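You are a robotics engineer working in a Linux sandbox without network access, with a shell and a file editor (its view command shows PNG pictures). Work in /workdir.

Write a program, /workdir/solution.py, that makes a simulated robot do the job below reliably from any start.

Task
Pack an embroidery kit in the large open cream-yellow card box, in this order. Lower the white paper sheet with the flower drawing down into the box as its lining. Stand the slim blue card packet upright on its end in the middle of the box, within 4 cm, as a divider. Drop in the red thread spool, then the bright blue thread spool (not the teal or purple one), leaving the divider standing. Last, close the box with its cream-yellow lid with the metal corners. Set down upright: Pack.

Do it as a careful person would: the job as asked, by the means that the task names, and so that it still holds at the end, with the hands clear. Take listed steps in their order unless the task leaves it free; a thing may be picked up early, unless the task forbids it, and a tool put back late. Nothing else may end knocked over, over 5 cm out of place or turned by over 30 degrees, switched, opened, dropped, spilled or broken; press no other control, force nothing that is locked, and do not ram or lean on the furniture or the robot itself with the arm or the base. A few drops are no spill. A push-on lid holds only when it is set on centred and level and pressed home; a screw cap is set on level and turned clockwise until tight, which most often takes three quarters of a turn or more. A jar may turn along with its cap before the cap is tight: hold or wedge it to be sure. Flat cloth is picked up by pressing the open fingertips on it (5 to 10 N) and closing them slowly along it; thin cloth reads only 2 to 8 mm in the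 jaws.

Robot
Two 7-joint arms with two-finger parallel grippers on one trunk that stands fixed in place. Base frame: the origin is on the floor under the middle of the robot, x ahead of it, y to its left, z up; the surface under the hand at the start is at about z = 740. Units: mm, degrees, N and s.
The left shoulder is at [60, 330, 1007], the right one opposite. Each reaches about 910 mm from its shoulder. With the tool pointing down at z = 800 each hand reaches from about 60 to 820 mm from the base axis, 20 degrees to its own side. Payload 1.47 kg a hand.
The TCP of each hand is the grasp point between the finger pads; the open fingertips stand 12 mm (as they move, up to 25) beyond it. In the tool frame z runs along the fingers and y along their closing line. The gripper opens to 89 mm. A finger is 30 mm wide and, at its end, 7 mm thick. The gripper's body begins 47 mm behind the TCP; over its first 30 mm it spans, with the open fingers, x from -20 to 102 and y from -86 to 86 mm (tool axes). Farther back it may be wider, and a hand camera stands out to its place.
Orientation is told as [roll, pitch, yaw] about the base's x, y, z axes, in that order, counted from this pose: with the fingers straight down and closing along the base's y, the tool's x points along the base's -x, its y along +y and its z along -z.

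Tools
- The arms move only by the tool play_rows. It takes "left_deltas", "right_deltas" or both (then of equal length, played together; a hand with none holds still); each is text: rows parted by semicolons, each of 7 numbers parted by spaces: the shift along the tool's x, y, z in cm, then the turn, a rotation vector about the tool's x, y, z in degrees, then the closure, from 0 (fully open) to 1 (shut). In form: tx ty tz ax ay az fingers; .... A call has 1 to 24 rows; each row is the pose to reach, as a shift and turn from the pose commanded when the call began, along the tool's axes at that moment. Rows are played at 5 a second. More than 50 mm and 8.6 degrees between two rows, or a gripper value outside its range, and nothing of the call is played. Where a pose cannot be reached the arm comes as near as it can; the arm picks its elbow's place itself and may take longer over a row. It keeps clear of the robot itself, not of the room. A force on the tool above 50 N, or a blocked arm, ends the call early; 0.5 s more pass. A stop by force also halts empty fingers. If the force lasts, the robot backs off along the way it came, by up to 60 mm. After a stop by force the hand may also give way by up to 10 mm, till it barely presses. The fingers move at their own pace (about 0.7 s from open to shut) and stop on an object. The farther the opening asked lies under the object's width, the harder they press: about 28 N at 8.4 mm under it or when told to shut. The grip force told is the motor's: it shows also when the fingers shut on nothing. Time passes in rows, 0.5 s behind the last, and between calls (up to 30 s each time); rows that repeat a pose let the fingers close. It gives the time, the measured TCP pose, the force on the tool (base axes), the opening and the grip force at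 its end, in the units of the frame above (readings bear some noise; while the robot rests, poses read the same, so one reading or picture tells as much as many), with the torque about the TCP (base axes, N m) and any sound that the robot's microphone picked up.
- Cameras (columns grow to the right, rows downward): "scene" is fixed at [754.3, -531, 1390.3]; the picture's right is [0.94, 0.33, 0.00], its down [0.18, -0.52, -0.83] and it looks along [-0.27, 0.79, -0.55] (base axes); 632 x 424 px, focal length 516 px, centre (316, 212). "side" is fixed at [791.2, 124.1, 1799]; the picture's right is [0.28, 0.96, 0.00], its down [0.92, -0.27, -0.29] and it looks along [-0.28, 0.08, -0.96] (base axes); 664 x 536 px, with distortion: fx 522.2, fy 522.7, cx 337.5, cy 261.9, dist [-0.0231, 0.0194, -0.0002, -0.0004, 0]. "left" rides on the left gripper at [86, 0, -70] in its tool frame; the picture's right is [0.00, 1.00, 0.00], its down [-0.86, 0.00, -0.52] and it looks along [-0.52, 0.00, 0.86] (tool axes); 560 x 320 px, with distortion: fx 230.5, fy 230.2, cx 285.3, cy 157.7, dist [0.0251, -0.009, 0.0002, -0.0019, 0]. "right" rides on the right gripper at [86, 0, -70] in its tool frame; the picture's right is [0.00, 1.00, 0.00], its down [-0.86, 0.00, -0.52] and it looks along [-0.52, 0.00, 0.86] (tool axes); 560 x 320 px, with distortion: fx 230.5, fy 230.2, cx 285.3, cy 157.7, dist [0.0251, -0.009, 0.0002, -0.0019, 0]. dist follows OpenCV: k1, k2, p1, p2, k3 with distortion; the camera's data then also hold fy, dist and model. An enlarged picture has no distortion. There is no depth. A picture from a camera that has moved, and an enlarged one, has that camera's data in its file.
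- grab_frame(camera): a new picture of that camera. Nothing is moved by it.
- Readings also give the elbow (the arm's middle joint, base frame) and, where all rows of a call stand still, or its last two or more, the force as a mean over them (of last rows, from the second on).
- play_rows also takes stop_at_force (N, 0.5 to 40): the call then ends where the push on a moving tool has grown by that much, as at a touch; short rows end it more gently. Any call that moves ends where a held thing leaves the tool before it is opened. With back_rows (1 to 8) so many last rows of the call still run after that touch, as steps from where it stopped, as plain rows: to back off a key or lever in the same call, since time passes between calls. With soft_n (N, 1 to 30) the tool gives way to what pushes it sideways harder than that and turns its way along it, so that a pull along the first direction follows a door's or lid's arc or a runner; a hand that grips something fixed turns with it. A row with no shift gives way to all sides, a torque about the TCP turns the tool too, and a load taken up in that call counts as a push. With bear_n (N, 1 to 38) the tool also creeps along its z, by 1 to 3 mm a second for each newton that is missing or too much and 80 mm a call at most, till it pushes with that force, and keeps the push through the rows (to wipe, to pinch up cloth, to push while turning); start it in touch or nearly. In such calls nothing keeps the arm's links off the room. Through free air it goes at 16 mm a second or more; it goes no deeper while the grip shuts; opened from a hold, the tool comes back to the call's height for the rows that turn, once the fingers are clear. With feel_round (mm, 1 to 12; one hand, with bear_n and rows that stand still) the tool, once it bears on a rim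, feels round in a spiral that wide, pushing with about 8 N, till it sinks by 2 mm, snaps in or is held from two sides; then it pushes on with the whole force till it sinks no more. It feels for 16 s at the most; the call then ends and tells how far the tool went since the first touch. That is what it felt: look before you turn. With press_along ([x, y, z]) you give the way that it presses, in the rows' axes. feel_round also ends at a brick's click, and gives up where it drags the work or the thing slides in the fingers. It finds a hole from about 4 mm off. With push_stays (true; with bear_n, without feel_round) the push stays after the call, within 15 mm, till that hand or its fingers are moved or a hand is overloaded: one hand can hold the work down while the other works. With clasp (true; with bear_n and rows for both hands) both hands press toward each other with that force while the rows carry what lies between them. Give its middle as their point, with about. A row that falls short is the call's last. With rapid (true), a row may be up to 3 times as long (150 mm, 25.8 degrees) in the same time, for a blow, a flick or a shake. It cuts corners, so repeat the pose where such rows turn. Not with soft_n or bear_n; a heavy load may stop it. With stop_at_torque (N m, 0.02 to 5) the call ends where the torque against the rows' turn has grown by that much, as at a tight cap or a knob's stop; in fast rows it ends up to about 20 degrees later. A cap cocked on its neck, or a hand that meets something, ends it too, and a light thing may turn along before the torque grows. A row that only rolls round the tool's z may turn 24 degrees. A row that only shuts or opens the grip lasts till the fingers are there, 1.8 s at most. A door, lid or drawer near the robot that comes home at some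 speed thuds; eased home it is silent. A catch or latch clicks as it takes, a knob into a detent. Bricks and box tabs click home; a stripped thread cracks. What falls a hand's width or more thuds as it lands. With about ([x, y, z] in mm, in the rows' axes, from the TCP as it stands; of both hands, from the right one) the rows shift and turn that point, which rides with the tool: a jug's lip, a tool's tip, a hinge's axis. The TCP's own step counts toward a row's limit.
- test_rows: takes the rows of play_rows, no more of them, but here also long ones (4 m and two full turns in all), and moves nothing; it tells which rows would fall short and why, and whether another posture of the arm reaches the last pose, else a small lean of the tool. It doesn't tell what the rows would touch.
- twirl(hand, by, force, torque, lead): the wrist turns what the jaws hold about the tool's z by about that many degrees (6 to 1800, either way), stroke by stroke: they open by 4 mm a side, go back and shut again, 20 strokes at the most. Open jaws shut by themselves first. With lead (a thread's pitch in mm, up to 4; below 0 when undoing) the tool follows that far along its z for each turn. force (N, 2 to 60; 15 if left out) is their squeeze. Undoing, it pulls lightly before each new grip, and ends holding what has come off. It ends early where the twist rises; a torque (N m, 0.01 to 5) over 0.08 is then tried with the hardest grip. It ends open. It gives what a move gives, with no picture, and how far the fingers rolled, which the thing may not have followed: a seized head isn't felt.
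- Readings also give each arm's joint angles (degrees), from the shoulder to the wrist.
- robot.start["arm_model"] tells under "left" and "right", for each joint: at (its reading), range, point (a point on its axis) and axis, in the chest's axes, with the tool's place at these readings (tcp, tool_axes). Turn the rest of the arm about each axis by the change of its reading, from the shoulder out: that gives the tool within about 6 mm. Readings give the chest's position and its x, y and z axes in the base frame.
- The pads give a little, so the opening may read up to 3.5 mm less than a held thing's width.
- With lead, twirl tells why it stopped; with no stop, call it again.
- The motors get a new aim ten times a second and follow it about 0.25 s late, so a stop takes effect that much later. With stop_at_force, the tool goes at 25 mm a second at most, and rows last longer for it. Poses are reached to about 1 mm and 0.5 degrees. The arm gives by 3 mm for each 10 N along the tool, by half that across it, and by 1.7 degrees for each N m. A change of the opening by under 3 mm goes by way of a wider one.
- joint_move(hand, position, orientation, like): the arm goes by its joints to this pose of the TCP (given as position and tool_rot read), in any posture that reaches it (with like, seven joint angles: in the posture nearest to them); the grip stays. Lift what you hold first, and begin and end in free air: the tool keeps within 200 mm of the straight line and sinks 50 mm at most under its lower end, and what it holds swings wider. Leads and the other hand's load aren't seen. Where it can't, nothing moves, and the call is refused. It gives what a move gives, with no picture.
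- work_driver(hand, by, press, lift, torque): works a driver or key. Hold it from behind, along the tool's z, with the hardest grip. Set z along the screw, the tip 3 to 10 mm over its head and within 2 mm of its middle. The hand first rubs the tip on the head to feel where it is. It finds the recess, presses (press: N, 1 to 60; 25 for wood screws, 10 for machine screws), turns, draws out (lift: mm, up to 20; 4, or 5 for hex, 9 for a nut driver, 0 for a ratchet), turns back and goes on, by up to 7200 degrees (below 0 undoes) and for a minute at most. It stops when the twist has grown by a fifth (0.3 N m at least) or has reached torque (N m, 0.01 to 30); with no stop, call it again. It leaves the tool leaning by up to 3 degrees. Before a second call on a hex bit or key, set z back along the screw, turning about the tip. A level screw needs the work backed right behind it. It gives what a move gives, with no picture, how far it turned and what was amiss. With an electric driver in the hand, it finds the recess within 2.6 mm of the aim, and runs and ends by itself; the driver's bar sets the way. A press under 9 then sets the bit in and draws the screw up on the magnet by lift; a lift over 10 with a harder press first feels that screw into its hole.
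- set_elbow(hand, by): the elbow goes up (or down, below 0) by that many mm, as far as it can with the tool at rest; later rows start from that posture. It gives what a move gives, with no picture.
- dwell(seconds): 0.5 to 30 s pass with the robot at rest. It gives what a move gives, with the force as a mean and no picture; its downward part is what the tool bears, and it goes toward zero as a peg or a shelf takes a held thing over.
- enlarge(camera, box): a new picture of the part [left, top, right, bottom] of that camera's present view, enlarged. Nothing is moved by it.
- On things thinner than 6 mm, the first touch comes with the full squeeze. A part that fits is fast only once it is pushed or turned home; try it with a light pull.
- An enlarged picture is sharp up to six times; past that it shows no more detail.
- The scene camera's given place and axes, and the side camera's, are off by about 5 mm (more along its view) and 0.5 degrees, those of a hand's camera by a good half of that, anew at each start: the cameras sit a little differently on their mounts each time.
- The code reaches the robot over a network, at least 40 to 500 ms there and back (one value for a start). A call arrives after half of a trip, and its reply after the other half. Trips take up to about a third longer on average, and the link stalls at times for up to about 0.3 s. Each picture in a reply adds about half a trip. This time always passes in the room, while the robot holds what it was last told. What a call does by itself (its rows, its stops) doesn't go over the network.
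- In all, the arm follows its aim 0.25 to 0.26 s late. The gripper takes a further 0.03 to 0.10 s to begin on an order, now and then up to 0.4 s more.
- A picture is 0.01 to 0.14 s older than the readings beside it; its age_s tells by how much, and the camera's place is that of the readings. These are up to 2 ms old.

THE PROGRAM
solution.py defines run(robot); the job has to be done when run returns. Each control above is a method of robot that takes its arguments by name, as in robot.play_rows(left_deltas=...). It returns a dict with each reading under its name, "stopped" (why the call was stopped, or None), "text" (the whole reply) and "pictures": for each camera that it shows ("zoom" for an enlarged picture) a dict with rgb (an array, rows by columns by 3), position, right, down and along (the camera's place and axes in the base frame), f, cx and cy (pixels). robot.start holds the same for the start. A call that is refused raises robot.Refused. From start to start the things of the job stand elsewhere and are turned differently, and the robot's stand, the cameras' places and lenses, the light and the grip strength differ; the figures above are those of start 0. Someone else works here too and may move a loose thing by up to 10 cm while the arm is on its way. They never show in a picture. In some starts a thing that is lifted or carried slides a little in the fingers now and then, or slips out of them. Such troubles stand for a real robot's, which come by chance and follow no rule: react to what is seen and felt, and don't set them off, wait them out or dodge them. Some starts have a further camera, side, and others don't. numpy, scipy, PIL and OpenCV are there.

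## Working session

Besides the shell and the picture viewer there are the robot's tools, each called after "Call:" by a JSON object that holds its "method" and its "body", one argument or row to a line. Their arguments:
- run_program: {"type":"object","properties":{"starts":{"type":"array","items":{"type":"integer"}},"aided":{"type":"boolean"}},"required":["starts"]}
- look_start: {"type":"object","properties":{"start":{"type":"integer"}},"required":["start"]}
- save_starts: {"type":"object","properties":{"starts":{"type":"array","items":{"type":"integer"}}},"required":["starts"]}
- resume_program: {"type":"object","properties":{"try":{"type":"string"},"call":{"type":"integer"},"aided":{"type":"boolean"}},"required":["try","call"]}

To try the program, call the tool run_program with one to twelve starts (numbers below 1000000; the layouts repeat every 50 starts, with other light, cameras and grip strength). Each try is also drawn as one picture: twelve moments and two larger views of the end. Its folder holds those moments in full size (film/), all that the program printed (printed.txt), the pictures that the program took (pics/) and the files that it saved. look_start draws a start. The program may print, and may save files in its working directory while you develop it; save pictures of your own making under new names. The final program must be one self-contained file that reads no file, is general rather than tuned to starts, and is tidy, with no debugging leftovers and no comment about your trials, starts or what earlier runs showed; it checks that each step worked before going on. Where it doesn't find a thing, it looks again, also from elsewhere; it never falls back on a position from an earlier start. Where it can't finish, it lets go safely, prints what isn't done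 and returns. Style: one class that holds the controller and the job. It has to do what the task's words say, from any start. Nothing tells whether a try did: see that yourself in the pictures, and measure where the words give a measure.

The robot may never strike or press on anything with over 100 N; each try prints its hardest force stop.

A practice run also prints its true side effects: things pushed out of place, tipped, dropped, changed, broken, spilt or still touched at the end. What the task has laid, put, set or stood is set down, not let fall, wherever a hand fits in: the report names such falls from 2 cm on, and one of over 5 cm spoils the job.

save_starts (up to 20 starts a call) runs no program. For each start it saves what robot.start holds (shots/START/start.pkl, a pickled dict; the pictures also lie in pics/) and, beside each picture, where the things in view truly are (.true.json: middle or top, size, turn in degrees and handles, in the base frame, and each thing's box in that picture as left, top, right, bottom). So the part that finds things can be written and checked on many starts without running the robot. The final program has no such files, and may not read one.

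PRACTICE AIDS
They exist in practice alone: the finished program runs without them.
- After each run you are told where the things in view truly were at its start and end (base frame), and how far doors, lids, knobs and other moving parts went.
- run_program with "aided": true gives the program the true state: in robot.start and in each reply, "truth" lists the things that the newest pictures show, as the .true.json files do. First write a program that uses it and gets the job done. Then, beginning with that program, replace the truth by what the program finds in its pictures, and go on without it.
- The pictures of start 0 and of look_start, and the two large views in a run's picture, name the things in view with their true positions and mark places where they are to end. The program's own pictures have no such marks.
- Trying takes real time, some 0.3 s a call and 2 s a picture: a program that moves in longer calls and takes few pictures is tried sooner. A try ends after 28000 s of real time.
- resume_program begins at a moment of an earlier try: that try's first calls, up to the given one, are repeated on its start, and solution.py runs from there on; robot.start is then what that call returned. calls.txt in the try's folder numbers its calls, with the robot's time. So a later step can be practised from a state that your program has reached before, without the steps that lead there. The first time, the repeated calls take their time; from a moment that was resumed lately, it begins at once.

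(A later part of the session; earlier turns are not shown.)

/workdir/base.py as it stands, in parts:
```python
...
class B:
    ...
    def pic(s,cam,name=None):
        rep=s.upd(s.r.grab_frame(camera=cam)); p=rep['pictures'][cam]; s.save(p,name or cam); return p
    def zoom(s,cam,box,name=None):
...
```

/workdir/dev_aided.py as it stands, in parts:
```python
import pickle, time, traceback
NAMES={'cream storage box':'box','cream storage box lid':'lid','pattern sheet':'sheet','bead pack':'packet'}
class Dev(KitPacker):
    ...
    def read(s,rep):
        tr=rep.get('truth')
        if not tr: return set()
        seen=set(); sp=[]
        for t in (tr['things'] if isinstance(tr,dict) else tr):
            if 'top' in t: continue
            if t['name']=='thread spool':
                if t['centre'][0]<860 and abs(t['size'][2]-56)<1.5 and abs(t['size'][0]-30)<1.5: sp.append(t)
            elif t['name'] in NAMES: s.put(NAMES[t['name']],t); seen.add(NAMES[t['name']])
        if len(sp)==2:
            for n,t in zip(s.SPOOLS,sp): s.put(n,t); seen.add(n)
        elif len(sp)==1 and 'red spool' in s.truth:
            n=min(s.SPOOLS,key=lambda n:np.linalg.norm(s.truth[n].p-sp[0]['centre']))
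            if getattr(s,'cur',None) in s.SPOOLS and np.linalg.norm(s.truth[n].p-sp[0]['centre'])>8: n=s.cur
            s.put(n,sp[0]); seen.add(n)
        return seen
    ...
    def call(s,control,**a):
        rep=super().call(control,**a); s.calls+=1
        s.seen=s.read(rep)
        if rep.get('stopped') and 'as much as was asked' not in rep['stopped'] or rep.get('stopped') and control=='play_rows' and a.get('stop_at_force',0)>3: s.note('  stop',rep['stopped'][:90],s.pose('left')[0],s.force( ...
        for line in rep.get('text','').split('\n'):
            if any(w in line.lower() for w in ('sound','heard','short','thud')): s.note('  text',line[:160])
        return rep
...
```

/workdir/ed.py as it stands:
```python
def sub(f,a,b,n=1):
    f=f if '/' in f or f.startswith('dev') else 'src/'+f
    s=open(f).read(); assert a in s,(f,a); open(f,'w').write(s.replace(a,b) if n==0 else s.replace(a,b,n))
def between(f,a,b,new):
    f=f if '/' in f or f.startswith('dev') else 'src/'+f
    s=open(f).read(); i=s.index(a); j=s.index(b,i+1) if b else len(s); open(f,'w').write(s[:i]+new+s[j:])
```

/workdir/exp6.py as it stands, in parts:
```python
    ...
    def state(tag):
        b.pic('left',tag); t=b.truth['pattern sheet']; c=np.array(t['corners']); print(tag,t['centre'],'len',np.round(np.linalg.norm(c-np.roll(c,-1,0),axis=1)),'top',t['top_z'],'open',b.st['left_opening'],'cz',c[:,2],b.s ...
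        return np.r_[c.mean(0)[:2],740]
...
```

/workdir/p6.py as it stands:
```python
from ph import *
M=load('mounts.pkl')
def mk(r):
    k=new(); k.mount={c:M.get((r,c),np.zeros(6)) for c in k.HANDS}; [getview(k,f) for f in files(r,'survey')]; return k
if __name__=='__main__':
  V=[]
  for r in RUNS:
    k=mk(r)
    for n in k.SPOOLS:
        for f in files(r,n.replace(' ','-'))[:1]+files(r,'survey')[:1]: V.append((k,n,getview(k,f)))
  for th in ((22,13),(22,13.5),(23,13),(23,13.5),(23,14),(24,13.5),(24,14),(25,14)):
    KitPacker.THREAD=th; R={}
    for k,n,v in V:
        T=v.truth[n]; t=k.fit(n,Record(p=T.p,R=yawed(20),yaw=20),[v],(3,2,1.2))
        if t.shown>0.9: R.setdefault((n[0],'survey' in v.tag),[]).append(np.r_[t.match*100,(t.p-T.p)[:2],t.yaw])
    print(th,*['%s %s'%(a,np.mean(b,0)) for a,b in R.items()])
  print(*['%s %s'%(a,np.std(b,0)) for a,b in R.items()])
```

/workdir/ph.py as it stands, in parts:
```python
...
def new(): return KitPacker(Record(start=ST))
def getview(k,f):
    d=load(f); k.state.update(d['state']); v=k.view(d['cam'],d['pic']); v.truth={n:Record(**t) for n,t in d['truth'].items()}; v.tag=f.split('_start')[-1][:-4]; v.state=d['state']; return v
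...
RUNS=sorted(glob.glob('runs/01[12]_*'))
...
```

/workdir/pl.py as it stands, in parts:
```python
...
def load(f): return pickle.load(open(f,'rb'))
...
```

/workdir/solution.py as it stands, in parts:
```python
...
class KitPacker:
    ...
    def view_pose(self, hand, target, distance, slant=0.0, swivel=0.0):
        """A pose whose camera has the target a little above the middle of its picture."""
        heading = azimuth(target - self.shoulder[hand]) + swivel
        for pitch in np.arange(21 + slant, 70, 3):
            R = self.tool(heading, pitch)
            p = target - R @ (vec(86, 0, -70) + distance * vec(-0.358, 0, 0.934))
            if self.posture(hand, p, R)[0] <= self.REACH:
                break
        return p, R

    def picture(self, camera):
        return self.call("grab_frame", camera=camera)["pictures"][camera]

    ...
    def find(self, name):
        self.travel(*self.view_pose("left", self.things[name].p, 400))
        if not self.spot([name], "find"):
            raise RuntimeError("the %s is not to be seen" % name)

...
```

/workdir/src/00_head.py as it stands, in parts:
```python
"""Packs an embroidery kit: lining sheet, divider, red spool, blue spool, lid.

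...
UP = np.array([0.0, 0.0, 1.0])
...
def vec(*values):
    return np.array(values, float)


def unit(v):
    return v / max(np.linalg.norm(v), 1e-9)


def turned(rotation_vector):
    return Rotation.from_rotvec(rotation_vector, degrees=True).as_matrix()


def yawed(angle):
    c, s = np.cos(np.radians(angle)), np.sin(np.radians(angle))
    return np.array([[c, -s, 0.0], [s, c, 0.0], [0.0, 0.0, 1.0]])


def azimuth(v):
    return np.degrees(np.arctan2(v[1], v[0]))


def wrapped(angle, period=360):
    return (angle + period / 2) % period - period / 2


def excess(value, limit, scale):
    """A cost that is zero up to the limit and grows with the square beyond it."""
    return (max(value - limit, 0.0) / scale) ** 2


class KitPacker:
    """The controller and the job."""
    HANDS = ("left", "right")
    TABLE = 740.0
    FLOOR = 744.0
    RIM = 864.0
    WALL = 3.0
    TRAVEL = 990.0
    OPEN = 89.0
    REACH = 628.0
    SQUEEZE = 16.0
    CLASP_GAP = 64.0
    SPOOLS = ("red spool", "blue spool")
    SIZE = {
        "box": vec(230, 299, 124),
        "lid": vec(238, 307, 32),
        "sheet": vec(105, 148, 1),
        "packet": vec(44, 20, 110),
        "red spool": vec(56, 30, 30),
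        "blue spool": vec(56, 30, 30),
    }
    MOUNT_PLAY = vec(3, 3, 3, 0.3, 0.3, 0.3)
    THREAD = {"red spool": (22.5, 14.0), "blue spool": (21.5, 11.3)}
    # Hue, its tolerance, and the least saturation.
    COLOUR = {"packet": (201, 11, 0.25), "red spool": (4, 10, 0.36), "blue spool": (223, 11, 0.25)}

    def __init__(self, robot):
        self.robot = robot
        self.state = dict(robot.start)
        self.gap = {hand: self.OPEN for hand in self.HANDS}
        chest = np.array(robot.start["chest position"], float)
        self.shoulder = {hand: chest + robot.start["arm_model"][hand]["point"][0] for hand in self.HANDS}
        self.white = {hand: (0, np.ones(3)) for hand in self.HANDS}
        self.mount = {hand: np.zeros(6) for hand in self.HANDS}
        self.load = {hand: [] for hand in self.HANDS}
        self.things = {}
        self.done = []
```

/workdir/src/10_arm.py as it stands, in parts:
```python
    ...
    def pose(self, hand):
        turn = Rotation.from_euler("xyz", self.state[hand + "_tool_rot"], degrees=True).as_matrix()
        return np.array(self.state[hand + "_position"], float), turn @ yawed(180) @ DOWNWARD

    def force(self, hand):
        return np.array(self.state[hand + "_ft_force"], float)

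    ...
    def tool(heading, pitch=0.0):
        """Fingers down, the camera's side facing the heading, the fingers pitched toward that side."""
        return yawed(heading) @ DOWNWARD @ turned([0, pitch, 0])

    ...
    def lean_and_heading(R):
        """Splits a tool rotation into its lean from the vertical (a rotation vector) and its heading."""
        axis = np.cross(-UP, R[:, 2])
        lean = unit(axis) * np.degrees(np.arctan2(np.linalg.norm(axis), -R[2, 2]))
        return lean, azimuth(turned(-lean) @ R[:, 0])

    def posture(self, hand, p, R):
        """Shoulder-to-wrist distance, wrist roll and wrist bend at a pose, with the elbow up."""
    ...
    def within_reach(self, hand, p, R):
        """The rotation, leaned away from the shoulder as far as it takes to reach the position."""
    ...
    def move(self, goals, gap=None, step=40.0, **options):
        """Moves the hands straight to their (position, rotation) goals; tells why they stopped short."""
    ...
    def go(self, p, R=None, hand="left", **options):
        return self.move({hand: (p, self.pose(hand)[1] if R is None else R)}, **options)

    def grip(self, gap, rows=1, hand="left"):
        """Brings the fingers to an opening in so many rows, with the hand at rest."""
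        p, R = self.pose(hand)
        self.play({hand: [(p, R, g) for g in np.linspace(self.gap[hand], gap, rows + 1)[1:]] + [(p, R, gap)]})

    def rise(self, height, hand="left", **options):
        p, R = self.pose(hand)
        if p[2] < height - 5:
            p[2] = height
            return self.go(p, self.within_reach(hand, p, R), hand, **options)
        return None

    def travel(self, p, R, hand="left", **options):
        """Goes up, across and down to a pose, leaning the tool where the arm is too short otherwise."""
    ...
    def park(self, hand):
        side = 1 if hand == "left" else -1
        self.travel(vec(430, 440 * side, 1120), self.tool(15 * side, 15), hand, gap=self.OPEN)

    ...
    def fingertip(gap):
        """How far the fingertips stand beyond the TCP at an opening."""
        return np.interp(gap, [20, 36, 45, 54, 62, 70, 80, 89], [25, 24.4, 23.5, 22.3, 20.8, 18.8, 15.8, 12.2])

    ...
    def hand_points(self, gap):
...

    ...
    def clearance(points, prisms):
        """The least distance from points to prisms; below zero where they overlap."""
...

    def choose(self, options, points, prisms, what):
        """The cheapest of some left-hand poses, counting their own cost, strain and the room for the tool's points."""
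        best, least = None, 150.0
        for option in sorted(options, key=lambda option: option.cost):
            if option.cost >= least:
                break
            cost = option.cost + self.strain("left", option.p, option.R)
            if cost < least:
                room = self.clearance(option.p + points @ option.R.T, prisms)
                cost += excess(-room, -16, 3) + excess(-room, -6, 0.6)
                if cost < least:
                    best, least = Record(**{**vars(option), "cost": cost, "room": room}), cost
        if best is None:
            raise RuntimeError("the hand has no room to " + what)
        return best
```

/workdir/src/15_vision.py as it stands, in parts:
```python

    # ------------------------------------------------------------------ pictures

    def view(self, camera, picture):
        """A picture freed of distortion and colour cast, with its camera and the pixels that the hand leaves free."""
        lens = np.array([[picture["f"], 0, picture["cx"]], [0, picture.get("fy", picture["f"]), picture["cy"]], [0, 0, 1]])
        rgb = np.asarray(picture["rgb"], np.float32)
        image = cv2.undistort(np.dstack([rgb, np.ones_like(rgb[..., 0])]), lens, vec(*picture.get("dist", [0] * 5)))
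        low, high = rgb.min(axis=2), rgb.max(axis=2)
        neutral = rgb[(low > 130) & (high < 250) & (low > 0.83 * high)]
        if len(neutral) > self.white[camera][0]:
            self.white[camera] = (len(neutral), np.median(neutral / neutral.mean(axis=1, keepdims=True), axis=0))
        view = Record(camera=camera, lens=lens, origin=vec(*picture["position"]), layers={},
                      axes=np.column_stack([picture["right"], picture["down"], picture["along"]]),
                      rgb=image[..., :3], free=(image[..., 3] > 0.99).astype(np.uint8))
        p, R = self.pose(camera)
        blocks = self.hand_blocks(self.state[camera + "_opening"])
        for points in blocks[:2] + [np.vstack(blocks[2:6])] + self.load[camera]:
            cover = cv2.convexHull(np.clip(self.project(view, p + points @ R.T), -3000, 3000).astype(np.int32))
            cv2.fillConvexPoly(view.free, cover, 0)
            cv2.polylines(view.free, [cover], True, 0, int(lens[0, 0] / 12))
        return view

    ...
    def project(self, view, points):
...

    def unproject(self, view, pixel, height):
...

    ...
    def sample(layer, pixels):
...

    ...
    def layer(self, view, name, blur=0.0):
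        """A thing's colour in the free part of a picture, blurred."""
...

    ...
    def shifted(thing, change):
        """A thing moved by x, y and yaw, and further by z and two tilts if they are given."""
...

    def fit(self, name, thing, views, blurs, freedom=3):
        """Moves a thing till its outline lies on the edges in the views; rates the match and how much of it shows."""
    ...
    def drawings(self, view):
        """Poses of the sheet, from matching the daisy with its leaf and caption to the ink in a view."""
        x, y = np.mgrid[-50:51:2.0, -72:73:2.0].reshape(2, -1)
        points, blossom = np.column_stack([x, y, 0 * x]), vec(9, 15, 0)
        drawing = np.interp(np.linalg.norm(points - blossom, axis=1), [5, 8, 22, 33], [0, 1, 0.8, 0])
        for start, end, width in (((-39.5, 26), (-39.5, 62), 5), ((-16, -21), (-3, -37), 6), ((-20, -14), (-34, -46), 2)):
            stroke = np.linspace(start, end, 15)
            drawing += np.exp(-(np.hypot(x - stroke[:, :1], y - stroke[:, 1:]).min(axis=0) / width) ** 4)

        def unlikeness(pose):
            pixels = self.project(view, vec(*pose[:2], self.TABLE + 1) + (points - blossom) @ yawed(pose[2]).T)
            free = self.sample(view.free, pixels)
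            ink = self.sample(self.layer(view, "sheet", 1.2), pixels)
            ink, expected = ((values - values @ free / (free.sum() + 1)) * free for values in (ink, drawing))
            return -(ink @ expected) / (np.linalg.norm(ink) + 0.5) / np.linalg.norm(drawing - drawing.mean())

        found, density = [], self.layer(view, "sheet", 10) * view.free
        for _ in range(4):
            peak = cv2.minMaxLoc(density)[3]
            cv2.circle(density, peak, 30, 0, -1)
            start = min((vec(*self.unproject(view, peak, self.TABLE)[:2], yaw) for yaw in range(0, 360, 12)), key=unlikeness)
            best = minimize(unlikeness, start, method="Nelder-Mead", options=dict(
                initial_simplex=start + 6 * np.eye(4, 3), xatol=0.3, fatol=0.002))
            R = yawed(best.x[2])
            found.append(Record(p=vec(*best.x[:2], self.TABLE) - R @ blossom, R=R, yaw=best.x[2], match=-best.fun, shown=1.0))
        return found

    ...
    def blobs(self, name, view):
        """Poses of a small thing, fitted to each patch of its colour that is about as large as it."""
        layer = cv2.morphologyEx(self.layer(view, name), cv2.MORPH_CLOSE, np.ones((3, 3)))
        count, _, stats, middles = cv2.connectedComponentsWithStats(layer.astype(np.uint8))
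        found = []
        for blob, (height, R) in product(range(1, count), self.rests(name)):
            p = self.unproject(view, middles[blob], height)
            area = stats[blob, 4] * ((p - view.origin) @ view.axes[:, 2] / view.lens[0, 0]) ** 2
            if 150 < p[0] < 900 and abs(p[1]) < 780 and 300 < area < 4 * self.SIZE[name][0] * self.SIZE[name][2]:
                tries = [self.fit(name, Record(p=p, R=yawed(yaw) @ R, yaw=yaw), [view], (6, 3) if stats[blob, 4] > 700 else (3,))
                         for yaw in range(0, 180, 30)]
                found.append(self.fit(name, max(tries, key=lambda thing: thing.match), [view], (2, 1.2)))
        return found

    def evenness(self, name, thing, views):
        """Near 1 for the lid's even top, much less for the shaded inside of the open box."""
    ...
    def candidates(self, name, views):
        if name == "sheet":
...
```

```bash
cd /workdir && python3 - <<'E'
from ed import *
sub('00_head.py','"packet": (201, 11, 0.25)','"packet": (181, 31, 0.21)')
sub('00_head.py','SQUEEZE = 16.0','SQUEEZE = 22.0')
sub('00_head.py','''        self.load = {hand: [] for hand in self.HANDS}
        self.things = {}
''','''        self.things = {}
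        self.sightings = []
        self.spare_place = None
        self.carrying = None
        self.clasp = None
''')
sub('00_head.py','''    SIZE = {''','''    CONTENTS = ("sheet", "packet") + SPOOLS
    SIZE = {''')
sub('15_vision.py','''        for points in blocks[:2] + [np.vstack(blocks[2:6])] + self.load[camera]:
''','''        load = [np.array(list(product((-55, 55), (-22, 22), (-15, 95))))] if self.carrying else []
        for points in blocks[:2] + [np.vstack(blocks[2:6])] + load:
''')
sub('15_vision.py','''            start = min((vec(*self.unproject(view, peak, self.TABLE)[:2], yaw) for yaw in range(0, 360, 12)), key=unlikeness)
''','''            middle = vec(*self.unproject(view, peak, self.TABLE)[:2], 0)
            start = min((middle + offset for offset in product((-12, 0, 12), (-12, 0, 12), range(0, 360, 15))), key=unlikeness)
''')
sub('15_vision.py','''        for _ in range(4):
            peak = cv2.minMaxLoc(density)[3]
''','''        while len(found) < 3 and density.max() > 0.01:
            peak = cv2.minMaxLoc(density)[3]
''')
between('15_vision.py','            if 150 < p[0] < 900','        return found','''            if 150 < p[0] < 900 and abs(p[1]) < 780 and 300 < area < 4 * self.SIZE[name][0] * self.SIZE[name][2]:
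                p += UP * (self.support(p) - self.TABLE)
                yaws = [0] if name in self.SPOOLS and abs(R[2, 0]) > 0.5 else range(0, 180, 30)
                blurs = (6, 3) if stats[blob, 4] > 700 else (3,)
                tries = [self.fit(name, Record(p=p, R=yawed(yaw) @ R, yaw=yaw), [view], blurs) for yaw in yaws]
                found.append(self.fit(name, max(tries, key=lambda thing: thing.match), [view], (2, 1.2)))
''')
between('10_arm.py','    def choose(',None,'''    def choose(self, options, prisms, what):
        """The cheapest of some left-hand poses, counting their own cost, strain and the room for their points."""
        best, least = None, 150.0
        for option in sorted(options, key=lambda option: option.cost):
            if option.cost >= least:
                break
            cost = option.cost + self.strain("left", option.p, option.R)
            if cost < least:
                room = self.clearance(option.p + option.points @ option.R.T, prisms)
                cost += excess(-room, -16, 3) + excess(-room, -6, 0.6)
                if cost < least:
                    best, least = Record(**{**vars(option), "cost": cost, "room": room}), cost
        if best is None:
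            raise RuntimeError("the hand has no room to " + what)
        return best
''')
E
cat > src/20_eye.py <<'E'

    def rating(self, name, thing, views, shown):
        """How well a pose explains the views, with unusual ways to rest rated lower; 0 if it is not convincing."""
        if name in ("box", "lid") and not (self.evenness(name, thing, views) - 0.8) * (1 if name == "lid" else -1) > 0:
            return 0.0
        if thing.shown < shown or thing.match < (0.52 if name in ("box", "lid") else 0.6):
            return 0.0
        return thing.match + 0.3 * thing.shown - 0.17 * (thing.R[2, 2] < 0.5)

    def recognise(self, name, views):
        """Takes a thing's pose from some views; tells whether it was seen in them."""
        large, rated = name in ("box", "lid"), []
        if large and name in self.things:
            thing = self.fit(name, self.things[name], views, (6, 3, 1.5))
            rated = [(self.rating(name, thing, views, 0.15), thing)] * (thing.match > 0.62)
        if not any(rating for rating, _ in rated):
            rated = [(self.rating(name, thing, views, 0.45 if large else 0.8), thing) for thing in self.candidates(name, views)]
        rating, thing = max(rated, key=lambda pair: pair[0], default=(0, None))
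        if rating:
            self.things[name] = thing
        return rating > 0

    # ------------------------------------------------------------------ looking

    def view_pose(self, hand, target, distance, slant=0.0, swivel=0.0):
        """A pose whose camera has the target a little above the middle of its picture."""
        heading = azimuth(target - self.shoulder[hand]) + swivel
        for pitch in np.arange(21 + slant, 70, 3):
            R = self.tool(heading, pitch)
            p = target - R @ (vec(86, 0, -70) + distance * vec(-0.358, 0, 0.934))
            if self.posture(hand, p, R)[0] <= self.REACH:
                break
        return p, R

    def look(self, hand="left", enlarged=False):
        if enlarged:
            return self.view(hand, self.call("enlarge", camera=hand, box=[140, 30, 420, 190])["pictures"]["zoom"])
        return self.view(hand, self.call("grab_frame", camera=hand)["pictures"][hand])

    def look_at(self, target, distance, hand="left", slant=0.0, swivel=0.0, enlarged=False):
        self.travel(*self.view_pose(hand, target, distance, slant, swivel), hand)
        return self.look(hand, enlarged)

    def find(self, name):
        """Looks for a thing from above its last place, from around it and then all over the table; returns the view."""
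        places = [(*self.things[name].p[:2], slant, swivel)
                  for slant, swivel in ((0, 0), (18, 55), (18, -55))] if name in self.things else []
        places += [(x, y, 0, 0) for x, ys in ((450, (300, 550)), (650, (550, 300, 50)), (450, (50, -200)),
                                              (330, (200, 500)), (760, (400, 150))) for y in ys]
        height, distance = (self.RIM, 350) if name in ("box", "lid") else (self.TABLE, 340)
        for x, y, slant, swivel in places:
            view = self.look_at(vec(x, y, height), distance, "left", slant, swivel, enlarged=name == "sheet")
            if self.recognise(name, [view]):
                return view
        raise RuntimeError("the %s is not to be seen" % name)

    def survey(self):
        """Finds all the things, and calibrates the left camera on the box and the lid."""
        self.grip(0)
        views = [self.look_at(target, distance) for target, distance in (
            (vec(470, 440, 760), 470), (vec(680, 150, 800), 470), (vec(380, -20, 835), 420))]
        for name in ("box", "lid"):
            seen = views if self.recognise(name, views) else [self.find(name)]
            self.sightings.append((name, self.things[name], seen))
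        self.things["box"], self.things["lid"] = self.calibrate(self.sightings)
        for name in self.CONTENTS:
            if not self.recognise(name, views) or name == "packet":
                self.find(name)
        self.spare_place = self.things["sheet"].p

    def displacement(self, name, before):
        """How far a thing's ends have moved from an earlier pose."""
        now = self.things[name]
        turn = np.radians(abs(wrapped(now.yaw - before.yaw, 180)))
        return np.linalg.norm(now.p - before.p) + turn * np.max(self.SIZE[name][:2]) / 2
E
cat > src/30_job.py <<'E'

    # ------------------------------------------------------------------ taking and placing

    def box_point(self, x, y, height):
        box = self.things["box"]
        return vec(box.p[0], box.p[1], height) + box.R @ vec(x, y, 0)

    def over_box(self, p):
        box = self.things["box"]
        return bool(np.all(np.abs((p - box.p) @ box.R)[:2] < self.SIZE["box"][:2] / 2))

    def support(self, p):
        return self.FLOOR if self.over_box(p) else self.TABLE

    def hover(self, name, plan):
        """Brings the hand over a planned pose and looks again, till the thing that the plan is about has stayed put."""
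        for _ in range(6):
            chosen, before = plan(), self.things[name]
            above = vec(*chosen.p[:2], self.TRAVEL if self.carrying else max(chosen.p[2] + 100, 882))
            if self.travel(above, chosen.R, gap=chosen.gap, step=25 if self.carrying else 40):
                return None
            if not self.recognise(name, [self.look()]):
                self.find(name)
            if self.displacement(name, before) < 9:
                turn = yawed(wrapped(self.things[name].yaw - before.yaw, 180))
                chosen.p, chosen.R = self.things[name].p + turn @ (chosen.p - before.p), turn @ chosen.R
                return chosen
        raise RuntimeError("the %s does not stay in one place" % name)

    def descend(self, p, R, margin=6.0):
        """Goes down to a pose, stopping at a touch; tells whether it came within the margin."""
        above = vec(*p[:2], min(self.pose("left")[0][2], self.RIM + 90))
        if not self.go(above, self.within_reach("left", above, R), step=20):
            self.go(p, R, step=5, stop_at_force=6)
        return np.linalg.norm(self.pose("left")[0] - p) < margin

    def grasps(self, name, pitches):
        """The ways to take a thing by two of its sides, the narrow way round being the cheaper."""
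        thing, options = self.things[name], []
        extent = lambda direction: np.abs(direction @ thing.R) @ self.SIZE[name]
        for turn, pitch, play in product((0, 90, 180, 270), pitches, (36, 26, 16)):
            R = self.tool(thing.yaw + turn, pitch)
            width = extent(R[:, 1])
            depth = -R[2, 2] * self.fingertip(width - 4) + abs(R[2, 0]) * 15
            height = max(self.support(thing.p) + 2.5 + depth, thing.p[2] + extent(UP) / 2 - 17)
            if width < 60:
                gap = min(width + play, self.OPEN)
                options.append(Record(p=vec(*(thing.p - 10 * R[:, 2])[:2], height), R=R, pitch=pitch, width=width, gap=gap,
                                      points=self.hand_points(gap), cost=(36 - play) / 5 + 12 * (width > 40)))
        return options

    def holds(self, grasp):
        return abs(self.state["left_opening"] - grasp.width) < 6 and self.state["left_gripper_force"] > 8

    def pick(self, name, plan):
        """Grasps and lifts a thing; returns the grasp if it is in the hand."""
        grasp = self.hover(name, plan)
        if grasp and self.descend(grasp.p, grasp.R):
            self.grip(grasp.width - 7, rows=6)
            self.grip(0)
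            self.carrying = name
            if self.holds(grasp) and not self.rise(self.TRAVEL, step=20) and self.holds(grasp):
                return grasp
        return None

    def lower_into_box(self, plan, margin, held):
        """Takes what the hand holds down to a planned pose in the box; returns the pose if it got there."""
        for _ in range(4):
            place = self.hover("box", plan)
            if not held():
                return None
            if place and self.descend(place.p, place.R, margin):
                return place
            self.rise(self.TRAVEL, step=20)
        raise RuntimeError("something is in the way of the %s" % self.carrying)

    def let_go(self, play):
        """Eases the fingers off what they hold, opens them a little and lifts the hand clear."""
        width = self.state["left_opening"]
        if self.carrying and width > 6:
            self.grip(width - 5)
            self.grip(min(width + 8, self.OPEN), rows=5)
            self.grip(min(width + play, self.OPEN))
        self.carrying = None
        self.rise(self.TRAVEL, step=20)

    # ------------------------------------------------------------------ the sheet

    def plan_pinch(self):
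        sheet, points = self.things["sheet"], self.hand_points(self.OPEN)
        options = [Record(p=sheet.p + yawed(sheet.yaw) @ vec(shift, 0, 13), R=self.tool(sheet.yaw + flip + skew),
                          gap=self.OPEN, points=points, cost=(shift / 4) ** 2 + (skew / 5) ** 2)
                   for flip, skew, shift in product((0, 180), range(-24, 25, 6), range(-24, 25, 4))]
        return self.choose(options, self.prisms(), "pinch the sheet")

    def pinch(self, grasp, gap):
        """Presses the open fingertips on the sheet and gathers it into a loose bow, which leaves no fold."""
        if not self.descend(grasp.p + UP * 7, grasp.R) or not self.go(grasp.p - UP * 13, grasp.R, step=3, stop_at_force=3):
            return False
        p, R = self.pose("left")
        self.play({"left": [(p, R, self.OPEN)] * 2}, bear_n=8)
        p, R = self.pose("left")
        self.play({"left": [(p + UP * (self.fingertip(g) - self.fingertip(self.OPEN)), R, g)
                            for g in np.linspace(self.OPEN, gap, 11)[1:]]}, bear_n=8)
        p, R = self.pose("left")
        self.play({"left": [(p + UP * z, R, gap - 22 * np.interp(z, [6, 14, 24, 45], [0, 0.25, 0.55, 1]))
                            for z in (3, 6, 10, 14, 19, 24, 30, 36, 45, 60, 80)]})
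        self.rise(self.TRAVEL, step=20)
        return not any(left.match > 0.66 and np.linalg.norm(left.p - grasp.p) < 70 for left in self.drawings(self.look()))

    def plan_lining(self, hold, skew):
        box, points, options = self.things["box"], self.hand_points(self.OPEN), []
        for turn, pitch, x, y in product(range(0, 360, 15), (0, 5, 10, 15, 20), (-30, -20, -10, 0, 10, 20, 30), (-24, 0, 24)):
            middle = self.box_point(x, y, self.FLOOR + 30 + 0.4 * pitch)
            options.append(Record(
                p=middle - yawed(box.yaw + turn) @ hold, R=self.tool(box.yaw + turn, pitch), gap=None, points=points,
                cost=(wrapped(turn + skew, 180) / 10) ** 2 + (pitch / 6) ** 2 + (x / 14) ** 2 + (y / 24) ** 2))
        place = self.choose(options, self.prisms(hollow=True), "lower the sheet into the box")
        place.p = place.p + UP * 24
        return place

    def lay_sheet(self, attempt):
        grasp = self.hover("sheet", self.plan_pinch)
        if grasp and self.pinch(grasp, max(56 - 8 * attempt, 40)):
            self.carrying = "sheet"
            sheet, heading = self.things["sheet"], azimuth(grasp.R[:, 0])
            hold = (sheet.p - grasp.p) @ yawed(heading) * vec(1, 1, 0)
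            self.lower_into_box(lambda: self.plan_lining(hold, sheet.yaw - heading), 15, lambda: True)
            p, R = self.pose("left")
            gaps = np.append(np.linspace(self.gap["left"], 50, 5)[1:], np.linspace(50, self.OPEN, 11)[1:])
            self.play({"left": [(p - UP * np.interp(gap, [45, self.OPEN], [0, 24]), R, gap) for gap in gaps]}, stop_at_force=8)
            self.grip(self.OPEN, rows=2)
            self.carrying = None
        self.rise(self.TRAVEL, gap=self.OPEN, step=20)

    def lined(self, view):
        """Whether a good part of the sheet shows on the floor of the box."""
        floor = np.array([self.box_point(x, y, self.FLOOR) for x in range(-100, 101, 5) for y in range(-135, 136, 5)])
        pixels = self.project(view, floor)
        paper = (self.sample(self.layer(view, "box"), pixels) < 0.1) & (self.sample(view.rgb.min(axis=2) * view.free, pixels) > 100)
        return 25 * paper.sum() > 0.35 * np.prod(self.SIZE["sheet"][:2])

    # ------------------------------------------------------------------ the packet

    def upright(self):
        return self.things["packet"].R[2, 2] > 0.9

    def plan_standing(self, grasp, in_box):
        """A pose 12 mm above the one in which the held packet stands in the box's middle, or on a spare place."""
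        box, options = self.things["box"], []
        points = np.vstack([self.hand_points(grasp.width + 30), grasp.ends])
        feet = [self.box_point(0, 0, self.FLOOR)] if in_box else [
            self.spare_place + vec(x, y, 0) for x, y in product((0, -50, 50), repeat=2)]
        for foot, turn in product(feet, range(0, 360, 10)):
            options.append(Record(p=foot - yawed(box.yaw + turn) @ grasp.hold + UP * 12, R=self.tool(box.yaw + turn, grasp.final),
                                  gap=0, points=points, cost=(wrapped(turn, grasp.period) / 30) ** 2 * in_box))
        return self.choose(options, self.prisms(("packet",), in_box), "stand the packet up")

    def plan_packet(self):
        """A grasp at the packet's top; if it lies, a slanted one at an end, which a quarter turn brings to the top."""
        packet, upright, options, costs = self.things["packet"], self.upright(), [], {}
        for grasp in self.grasps("packet", (0, 5, 10, 15, 20, -10) if upright else (-35, -25, -15, 50, 60, 70)):
            top = UP if upright else -np.sign(grasp.pitch) * unit(grasp.R[:, 0] * vec(1, 1, 0))
            grasp.p = grasp.p + top * 35 * (not upright)
            grasp.final = grasp.pitch if upright else grasp.pitch - 90 * np.sign(grasp.pitch)
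            grasp.hold = self.tool(0, grasp.final) @ ((packet.p - 55 * top - grasp.p) @ grasp.R)
            grasp.ends = (packet.p - 55 * top + np.array(list(product((-22, 22), (-10, 10), [0]))) @ packet.R.T - grasp.p) @ grasp.R
            grasp.period = 90 if grasp.width > 40 else 180
            if grasp.pitch not in costs:
                try:
                    costs[grasp.pitch] = self.plan_standing(grasp, upright).cost
                except RuntimeError:
                    costs[grasp.pitch] = np.inf
            grasp.cost += costs[grasp.pitch] + ((abs(grasp.final) - 45 * (not upright)) / 12) ** 2
            options.append(grasp)
        return self.choose(options, self.prisms(("packet",), self.over_box(packet.p)), "grasp the packet")

    def stand_packet(self, attempt):
        grasp, place = self.pick("packet", self.plan_packet), None
        if grasp and self.upright():
            place = self.lower_into_box(lambda: self.plan_standing(grasp, True), 15, lambda: self.holds(grasp))
        elif grasp:
            place = self.plan_standing(grasp, False)
            self.travel(vec(*place.p[:2], self.TRAVEL), place.R, step=25)
            self.descend(place.p, place.R)
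        if place and self.holds(grasp):
            self.go(place.p - UP * 30, place.R, step=1.5, stop_at_force=3)
            self.things["packet"] = Record(p=place.p * vec(1, 1, 0) + UP * (self.TABLE + 55), R=np.eye(3), yaw=0.0)
        self.let_go(30)

    # ------------------------------------------------------------------ the spools

    def plan_spool(self, name):
        options = self.grasps(name, (0, 10, 20, -10, 30))
        for grasp in options:
            grasp.cost += ((grasp.pitch - 8) / 10) ** 2
        return self.choose(options, self.prisms((name,), self.over_box(self.things[name].p)), "grasp the " + name)

    def plan_drop(self, name, grasp):
        """A pose just over the box's floor, well away from the divider."""
        box, options = self.things["box"], []
        points = np.vstack([self.hand_points(grasp.width + 12), list(product((-30, 0, 30), (-15, 15), (0, 28)))])
        places = [(self.box_point(x, y, self.FLOOR + grasp.p[2] - self.TABLE + 3), (x / 60) ** 2 + ((abs(y) - 85) / 20) ** 2)
                  for x, y in product((-60, -30, 0, 30, 60), (-95, -80, -65, 65, 80, 95))]
        for turn, pitch in product(range(0, 360, 15), (0, 15, 30)):
            R = self.tool(box.yaw + turn, pitch)
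            options += [Record(p=p + UP * (0.3 * pitch + fall), R=R, gap=0, points=points, cost=cost + (pitch / 15) ** 2 + (fall / 10) ** 2)
                        for (p, cost), fall in product(places, (0, 15, 30))]
        return self.choose(options, self.prisms((name,), hollow=True), "put the %s into the box" % name)

    def drop_spool(self, name):
        grasp = self.pick(name, lambda: self.plan_spool(name))
        if grasp:
            self.lower_into_box(lambda: self.plan_drop(name, grasp), 20, lambda: self.holds(grasp))
        self.let_go(12)
E
cat > src/40_lid.py <<'E'

    # ------------------------------------------------------------------ the lid
    # The pose of the clasped lid is the middle of its skirt's lower edge, and its rotation.

    def clasp_poses(self, plan, gap):
        """Both hands' poses in the lid's frame, the left one on the side with the plan's azimuth."""
        poses = {}
        for hand, outward in zip(self.HANDS, (plan.side, plan.side + 180)):
            R = turned(yawed(plan.side) @ vec(-plan.lean, 0, 0)) @ self.tool(outward + 180, plan.pitch)
            touch = (yawed(outward) @ vec(self.SIZE["lid"][plan.side // 90 % 2] / 2 + gap, 0, 16)
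                     + yawed(plan.side) @ vec(0, plan.offset, 0))
            poses[hand] = (touch - R @ vec(15, 0, self.fingertip(self.CLASP_GAP)), R)
        return poses

    @staticmethod
    def riding(poses, p, R):
        return {hand: (p + R @ q, R @ Q) for hand, (q, Q) in poses.items()}

    def lid_base(self):
        lid = self.things["lid"]
        return lid.p - lid.R[:, 2] * self.SIZE["lid"][2] / 2, lid.R

    def plan_clasp(self):
        lid, box = self.things["lid"], self.things["box"]
        start, end = self.lid_base()[0], self.box_point(0, 0, self.RIM + 30)
        points, prisms = self.hand_points(self.CLASP_GAP), self.prisms(("lid",))
        nearest = wrapped(box.yaw - lid.yaw, 180)
        options = []
        turns = [turn for turn in (nearest - 180, nearest, nearest + 180) if abs(turn) < 125]
        for side, (offset, lean), pitch, turn in product(
                (0, 90, 180, 270), ((-25, 0), (0, 0), (25, 0), (30, 5), (40, 9), (55, 10)), (15, 22, 30), turns):
            plan = Record(side=side, offset=offset, lean=lean, pitch=pitch, turn=turn)
            poses = self.clasp_poses(plan, 0)
            way = [(start, lid.R)] + [(vec(*(start + (end - start) * k)[:2], end[2]), yawed(lid.yaw + turn * k))
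                                      for k in np.linspace(0, 1, 4)]
            strain = sum(max(self.strain(hand, *self.riding(poses, *pose)[hand]) for pose in way) for hand in self.HANDS)
            room = min(self.clearance(p + points @ R.T, prisms)
                       for p, R in self.riding(self.clasp_poses(plan, 8), start, lid.R).values())
            plan.cost = strain + (offset / 35) ** 2 + (lean / 10) ** 2 + ((pitch - 22) / 8) ** 2 + excess(-room, -8, 2)
            options.append(plan)
        return min(options, key=lambda option: option.cost)

    def hands_beside_lid(self, plan, gap, height, **options):
        p, R = self.lid_base()
        goals = self.riding(self.clasp_poses(plan, gap), p + UP * height, R)
        return self.move({hand: (q, self.within_reach(hand, q, Q)) for hand, (q, Q) in goals.items()},
                         gap=self.CLASP_GAP, **options)

    def across(self):
        return unit(self.pose("left")[0] - self.pose("right")[0])

    def squeeze(self):
        return (self.force("left") - self.force("right")) @ self.across() / 2

    def hand_marks(self):
        return np.vstack([p + 60 * np.vstack([R.T, -R.T]) for p, R in map(self.pose, self.HANDS)])

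    def clasped_lid(self):
        """The lid's pose, from where the hands that clasp it are now."""
        marks = self.hand_marks()
        middle, held = marks.mean(axis=0), self.clasp.marks.mean(axis=0)
        R = Rotation.align_vectors(marks - middle, self.clasp.marks - held)[0].as_matrix()
        return middle - R @ held, R

    def take_lid(self):
        """Measures the box and the lid with both cameras and clasps the lid by its skirt; tells whether that worked."""
        box_views = [self.find("box")]
        lid_views = [self.find("lid")]
        self.park("left")
        box_views.append(self.look_at(self.box_point(0, 0, self.RIM), 330, "right"))
        self.park("right")
        plan, before = self.plan_clasp(), self.things["lid"]
        for gap, height in ((25, 150), (14, 45)):
            self.hands_beside_lid(plan, gap, height)
            views = [self.look(hand) for hand in self.HANDS]
            if not self.recognise("lid", views) or self.displacement("lid", before) > 20:
                return False
            lid_views += views
        if not self.recognise("box", box_views):
            return False
        self.things["box"], self.things["lid"] = self.calibrate(
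            self.sightings + [("box", self.things["box"], box_views), ("lid", self.things["lid"], lid_views)])[-2:]
        if self.hands_beside_lid(plan, 9, 0, step=5, stop_at_force=8):
            return False
        self.hands_beside_lid(plan, 4, 0, step=5)
        self.play({hand: [(*self.pose(hand), self.CLASP_GAP)] * 8 for hand in self.HANDS}, bear_n=self.SQUEEZE, clasp=True)
        p, R = self.lid_base()
        p += self.across() * ((self.pose("left")[0] + self.pose("right")[0]) / 2 - p).dot(self.across())
        self.clasp = Record(marks=(self.hand_marks() - p) @ R, yaw=self.things["lid"].yaw + plan.turn, home=(p, R))
        return self.squeeze() > self.SQUEEZE / 2

    def carry(self, p, R, step=10.0, rows=6, turn=1.5, **options):
        """Takes the clasped lid straight to a pose, so many rows at a time; tells whether it got there freely."""
        for _ in range(40):
            p0, R0 = self.clasped_lid()
            swing = Rotation.from_matrix(R @ R0.T).as_rotvec(degrees=True)
            count = int(np.ceil(max(np.linalg.norm(p - p0) / step, np.linalg.norm(swing) / turn, 1)))
            parts = np.linspace(0, 1, count + 1)[1:rows + 1]
            stopped = self.play({hand: [(p0 + (p - p0) * k, turned(swing * k) @ self.pose(hand)[1], self.CLASP_GAP) for k in parts]
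                                 for hand in self.HANDS}, p0, bear_n=self.SQUEEZE, clasp=True, **options)
            if stopped or self.squeeze() < self.SQUEEZE / 3 or (self.force("left") + self.force("right"))[2] > 5:
                return False
            if count <= rows:
                return np.linalg.norm(self.clasped_lid()[0] - p) < 8
        return False

    def nest(self, side, play):
        """Hooks one corner of the lid over the box, draws the box into it and lowers the lid; tells whether it is home."""
        level = yawed(self.clasp.yaw + wrapped(self.things["box"].yaw - self.clasp.yaw, 180))
        rim, half = self.box_point(0, 0, self.RIM), self.SIZE["lid"] / 2
        x, y = (level[:, axis] * np.sign(level[:, axis] @ vec(-1, side, 0)) for axis in (0, 1))
        tilted = turned(np.degrees(np.cross(UP, 9 * (x / half[0] + y / half[1])))) @ level
        hooked, drawn = rim + (x + y) * play, rim - (x + y) * (play - 2)
        if (self.carry(hooked + UP * 24, tilted, step=5, turn=1) and self.carry(hooked + UP * 4, tilted, step=2.5, rows=2)
                and self.carry(drawn + UP * 4, tilted, step=2.5) and self.carry(drawn - UP * 13, level, step=2, rows=2, turn=0.6)
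                and self.carry(drawn - UP * 23, level, step=2.5, rows=2)):
            self.carry(drawn - UP * 36, level, step=1.5, rows=10, stop_at_force=8)
        return self.clasped_lid()[0][2] < self.RIM - 25

    def release_lid(self):
        """Parts the hands and takes them up and away."""
        if self.clasp:
            goals = {hand: (self.pose(hand)[0] + self.across() * side * 14, self.pose(hand)[1])
                     for hand, side in zip(self.HANDS, (1, -1))}
            for _ in range(3):
                if not self.move(goals, step=4):
                    break
        self.clasp = None
        for hand in self.HANDS:
            self.rise(self.TRAVEL, hand, step=25)
        self.park("right")

    def lift_lid(self):
        p, R = self.clasped_lid()
        return self.carry(vec(p[0], p[1], max(p[2], self.RIM + 30)), R, step=6)

    def return_lid(self):
        p, R = self.clasp.home
        if self.lift_lid() and self.carry(vec(p[0], p[1], self.RIM + 30), R) and self.carry(p + UP * 12, R, step=3, rows=3):
            self.carry(p - UP * 6, R, step=1.5, rows=12, stop_at_force=6)

    def put_lid_on(self):
        """Tries to seat the lid; if it will not go on, puts it back. Tells whether the hands felt it go home."""
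        home = False
        if self.take_lid():
            for side, play in ((-1, 9), (1, 15)):
                if self.lift_lid() and self.carry(self.box_point(0, 0, self.RIM + 30), yawed(self.clasp.yaw)):
                    home = self.nest(side, play)
                if home or self.squeeze() < self.SQUEEZE / 3:
                    break
            else:
                self.return_lid()
        self.release_lid()
        return home

    def close_box(self):
        for _ in range(4):
            home = self.put_lid_on()
            if home:
                self.things["lid"] = Record(p=self.box_point(0, 0, self.RIM - 13), R=self.things["box"].R, yaw=self.things["box"].yaw)
            self.find("lid")
            offset = self.things["lid"].p - self.box_point(0, 0, self.RIM - 13)
            if np.linalg.norm(offset[:2]) < 30 and (home or abs(offset[2]) < 4):
                return
        raise RuntimeError("the lid does not go on")
E
cat > src/50_run.py <<'E'

    # ------------------------------------------------------------------ the job

    def in_place(self, name):
        thing = self.things[name]
        if name == "packet":
            return self.upright() and np.linalg.norm((thing.p - self.things["box"].p)[:2]) < 30
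        return self.over_box(thing.p)

    def inspect(self, names):
        """Looks into the box and notes which of the things handled so far are packed as they should be."""
        view = self.find("box")
        for name in names:
            if name == "sheet" and (name in self.done or self.lined(view)):
                self.done.add(name)
                continue
            if not self.recognise(name, [view]):
                self.find(name)
            self.done = self.done | {name} if self.in_place(name) else self.done - {name}

    def pack(self):
        attempts = {}
        while not self.done.issuperset(self.CONTENTS):
            name = next(name for name in self.CONTENTS if name not in self.done)
            attempt = attempts[name] = attempts.get(name, -1) + 1
            if attempt == 7:
                raise RuntimeError("the %s does not get into the box as it should" % name)
            if name == "sheet":
                self.lay_sheet(attempt)
            elif name == "packet":
                self.stand_packet(attempt)
            else:
                self.drop_spool(name)
            self.inspect(attempts)

    def give_up(self):
        """Sets down whatever is held, and clears the hands."""
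        if self.clasp:
            self.return_lid()
        elif self.carrying:
            self.travel(vec(*self.spare_place[:2], self.TRAVEL), self.tool(0), step=25)
            self.descend(self.spare_place + UP * 20, self.tool(0))
            self.let_go(50)
        self.release_lid()

    def work(self):
        try:
            self.park("right")
            self.survey()
            self.pack()
            self.close_box()
            self.done.add("lid")
            self.park("left")
        except (RuntimeError, self.robot.Refused) as trouble:
            print("Stopped: %s. Not done: %s." % (
                trouble, ", ".join(name for name in self.CONTENTS + ("lid",) if name not in self.done) or "nothing"))
            try:
                self.give_up()
            except (RuntimeError, self.robot.Refused) as trouble:
                print("The hands could not be cleared: %s." % trouble)


def run(robot):
    KitPacker(robot).work()
E
sed -i 's/self.done = \[\]/self.done = set()/' src/00_head.py
cat > dev_log.py <<'E'

import pickle, time, traceback
NAMES={'cream storage box':'box','cream storage box lid':'lid','pattern sheet':'sheet','bead pack':'packet'}
class Dev(KitPacker):
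    def __init__(s,robot):
        super().__init__(robot); s.log=open('log.txt','w'); s.n=0; s.truth={}; s.raw={}; s.calls=0; s.cur=None; s.tag=''
        s.read(robot.start)
    def note(s,*a):
        with np.printoptions(precision=1,suppress=True,linewidth=200):
            print('%6.1f #%d'%(s.state['t'],s.calls),*[round(float(v),2) if isinstance(v,(float,np.floating)) else v for v in a],file=s.log,flush=True)
    def read(s,rep):
        tr=rep.get('truth')
        if not tr: return
        sp=[]
        for t in (tr['things'] if isinstance(tr,dict) else tr):
            if 'top' in t: continue
            if t['name']=='thread spool':
                if t['centre'][0]<860 and abs(t['size'][2]-56)<1.5 and abs(t['size'][0]-30)<1.5: sp.append(t)
            elif t['name'] in NAMES: s.put(NAMES[t['name']],t)
        if len(sp)==2:
            for n,t in zip(s.SPOOLS,sp): s.put(n,t)
        elif len(sp)==1 and 'red spool' in s.truth:
            n=min(s.SPOOLS,key=lambda n:np.linalg.norm(s.truth[n].p-sp[0]['centre']))
            if s.cur in s.SPOOLS and np.linalg.norm(s.truth[n].p-sp[0]['centre'])>8: n=s.cur
            s.put(n,sp[0])
    def put(s,n,t):
        p=np.array(t['centre'],float)
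        if n=='sheet':
            c=np.array(t['corners']); e=c[0]-c[3]+c[1]-c[2]; yaw=azimuth(e); p=np.r_[c.mean(0)[:2],c[:,2].min()]; tilt=t['top_z']-p[2]
        elif n in s.SPOOLS: yaw=24; tilt=t['tilt']
        else: yaw=t['yaw']; tilt=t['tilt']
        old=s.truth.get(n)
        if old is None or np.linalg.norm(old.p-p)>2.5 or abs(wrapped(old.yaw-yaw))>2.5 or abs(old.tilt-tilt)>(2.5 if n!='lid' else 0.5): s.note('   TRUE',n,p,yaw,'tilt',tilt)
        s.truth[n]=Record(p=p,yaw=yaw,R=yawed(yaw),tilt=tilt); s.raw[n]=t
    def call(s,control,**a):
        rep=super().call(control,**a); s.calls+=1; s.read(rep)
        if rep.get('stopped'): s.note('  stop',rep['stopped'][:70],s.pose('left')[0],s.force('left'),'open',s.state['left_opening'])
        for line in rep.get('text','').split('\n'):
            if any(w in line.lower() for w in ('sound','heard','short','thud')): s.note('  text',line[:160])
        return rep
    def choose(s,o,pr,what):
        t=time.process_time(); b=super().choose(o,pr,what)
        if what!='stand the packet up' or s.carrying:
            l,h=s.lean_and_heading(b.R); s.note(' plan',what,b.p,'head',round(h),'lean',round(np.linalg.norm(l)),'gap',b.gap,'cost',b.cost,'room',b.room,'cpu',time.process_time()-t)
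        return b
    def view(s,cam,pic):
        s.n+=1; v=super().view(cam,pic); v.n=s.n
        pickle.dump(dict(pic=pic,cam=cam,truth={k:vars(x) for k,x in s.truth.items()},things={k:vars(x) for k,x in s.things.items()},mount=s.mount,white=s.white,carrying=s.carrying,state={k:x for k,x in s.state.items() if k not in('pictures','arm_model','truth','text')}),open('v%02d_x_%s.pkl'%(s.n,cam),'wb'))
        return v
    def err(s,n,t):
        T=s.truth.get(n); return np.r_[t.p-T.p,wrapped(t.yaw-T.yaw,90 if n=='sheet' else 180)] if T else ''
    def recognise(s,n,views):
        t0=time.process_time(); ok=super().recognise(n,views); t=s.things.get(n)
        if ok: s.note('see',n,[v.n for v in views],t.p,round(t.yaw),'m',t.match,'s',t.shown,'err',s.err(n,t),'cpu',time.process_time()-t0)
        else: s.note('MISS',n,[v.n for v in views])
        return ok
    def calibrate(s,S):
        r=super().calibrate(S); s.note('calib',*[s.err(x[0],t) for x,t in zip(S,r)][-2:],*s.mount.values()); return r
    def lined(s,v):
        r=super().lined(v); s.note('lined',r); return r
    def pinch(s,g,gap):
        r=super().pinch(g,gap); s.note('pinch',gap,r); return r
    def plan_clasp(s):
        r=super().plan_clasp(); s.note(r); return r
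    def play(s,rows,pivot=None,**o):
        r=super().play(rows,pivot,**o)
        if pivot is not None: s.note('carry',s.clasped_lid()[0],'sq',s.squeeze(),s.force('left')+s.force('right'),'d',np.linalg.norm(s.pose('left')[0]-s.pose('right')[0]))
        return r
    def nest(s,*a):
        r=super().nest(*a); s.note('nest',a,r); return r
    def drop_spool(s,n):
        s.cur=n; super().drop_spool(n)
    def inspect(s,n):
        super().inspect(n); s.note('DONE',sorted(s.done),np.round(s.state['left_joint angles']).astype(int))
    def give_up(s):
        s.note(traceback.format_exc()); super().give_up()
def run(robot):
    d=Dev(robot)
    try: d.work()
    except Exception as e:
        d.note(traceback.format_exc()); print('CRASH',repr(e))
    print('end t',d.state['t'],'calls',d.calls)
E
sed -i 's/^def getview(k,f):/def getview(k,f):\n    d=load(f); k.carrying=d.get("carrying", "x" if "_box_" in f else None)/' ph.py
cat > p12.py <<'E'
from p6 import *
import collections
S=collections.defaultdict(list)
for r in RUNS:
    k=mk(r)
    for f in sorted(glob.glob(r+'/v*_left.pkl')+glob.glob(r+'/v*_right.pkl')):
        tag=f.split('_')[-2]
        names={'survey':['box','lid'],'box':['box'],'box-for-lid':['box'],'lid-hover':['lid'],'find':['lid']}.get(tag,[])
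        if not names: continue
        v=getview(k,f)
        for n in names:
            T=v.truth[n]; t=k.fit(n,k.shifted(T,[4,-4,1]),[v],(6,3,1.5))
            w=max([k.fit(n,k.shifted(T,d),[v],(6,3,1.5)) for d in ([30,0,0],[0,-30,0],[-20,20,10],[0,60,0])],key=lambda t:t.match*(np.linalg.norm(t.p-T.p)>10)*(t.shown>.15))
            S[tag,n].append(np.r_[t.match,t.shown,k.evenness(n,t,[v]),abs(err(t,T))[[0,1,3]],w.match*(np.linalg.norm(w.p-T.p)>10)])
np.set_printoptions(precision=2)
for key,L in S.items(): print(key,len(L),'\n  min',np.nanmin(L,0),'\n  p10',np.nanpercentile(L,10,0),'\n  med',np.nanmedian(L,0),'\n  max',np.nanmax(L,0))
E
python3 p12.py
```

```text
('survey', 'box') 48 
  min [0.   0.   0.45 0.18 0.01 0.03 0.  ] 
  p10 [0.   0.   0.48 0.51 0.17 0.13 0.  ] 
  med [0.82 0.11 0.56 2.83 1.03 0.67 0.39] 
  max [ 0.98  0.92  0.88 20.91 22.45 13.26  0.98]
('survey', 'lid') 48 
  min [0.58 0.29 0.8  0.04 0.02 0.   0.  ] 
  p10 [0.64 0.37 0.85 0.11 0.06 0.05 0.  ] 
  med [0.8  0.5  0.92 0.53 0.64 0.25 0.43] 
  max [ 0.89  0.63  0.96  3.01 26.92  1.76  0.76]
('box', 'box') 64 
  min [0.57 0.12 0.44 0.03 0.01 0.01 0.  ] 
  p10 [0.75 0.22 0.48 0.13 0.1  0.04 0.35] 
  med [0.82 0.48 0.54 0.62 0.78 0.2  0.68] 
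  max [ 0.92  0.81  0.8  19.38 15.78  1.01  0.92]
('box-for-lid', 'box') 30 
  min [0.75 0.56 0.41 0.06 0.01 0.01 0.  ] 
  p10 [0.79 0.67 0.45 0.14 0.03 0.04 0.37] 
  med [0.83 0.85 0.48 0.26 0.16 0.17 0.46] 
  max [0.92 0.98 0.54 1.58 1.25 0.65 0.68]
('lid-hover', 'lid') 60 
  min [0.71 0.21 0.77 0.   0.01 0.01 0.24] 
  p10 [0.76 0.24 0.85 0.04 0.06 0.02 0.38] 
  med [0.84 0.28 0.91 0.43 0.24 0.1  0.5 ] 
  max [0.92 0.38 0.94 2.05 3.33 0.56 0.86]
('find', 'lid') 14 
  min [0.57 0.67 0.81 0.07 0.12 0.01 0.  ] 
  p10 [0.71 0.68 0.85 0.12 0.19 0.03 0.  ] 
  med [0.81 0.7  0.87 0.7  0.66 0.15 0.2 ] 
  max [0.88 0.73 0.91 2.54 1.76 0.9  0.55]
```

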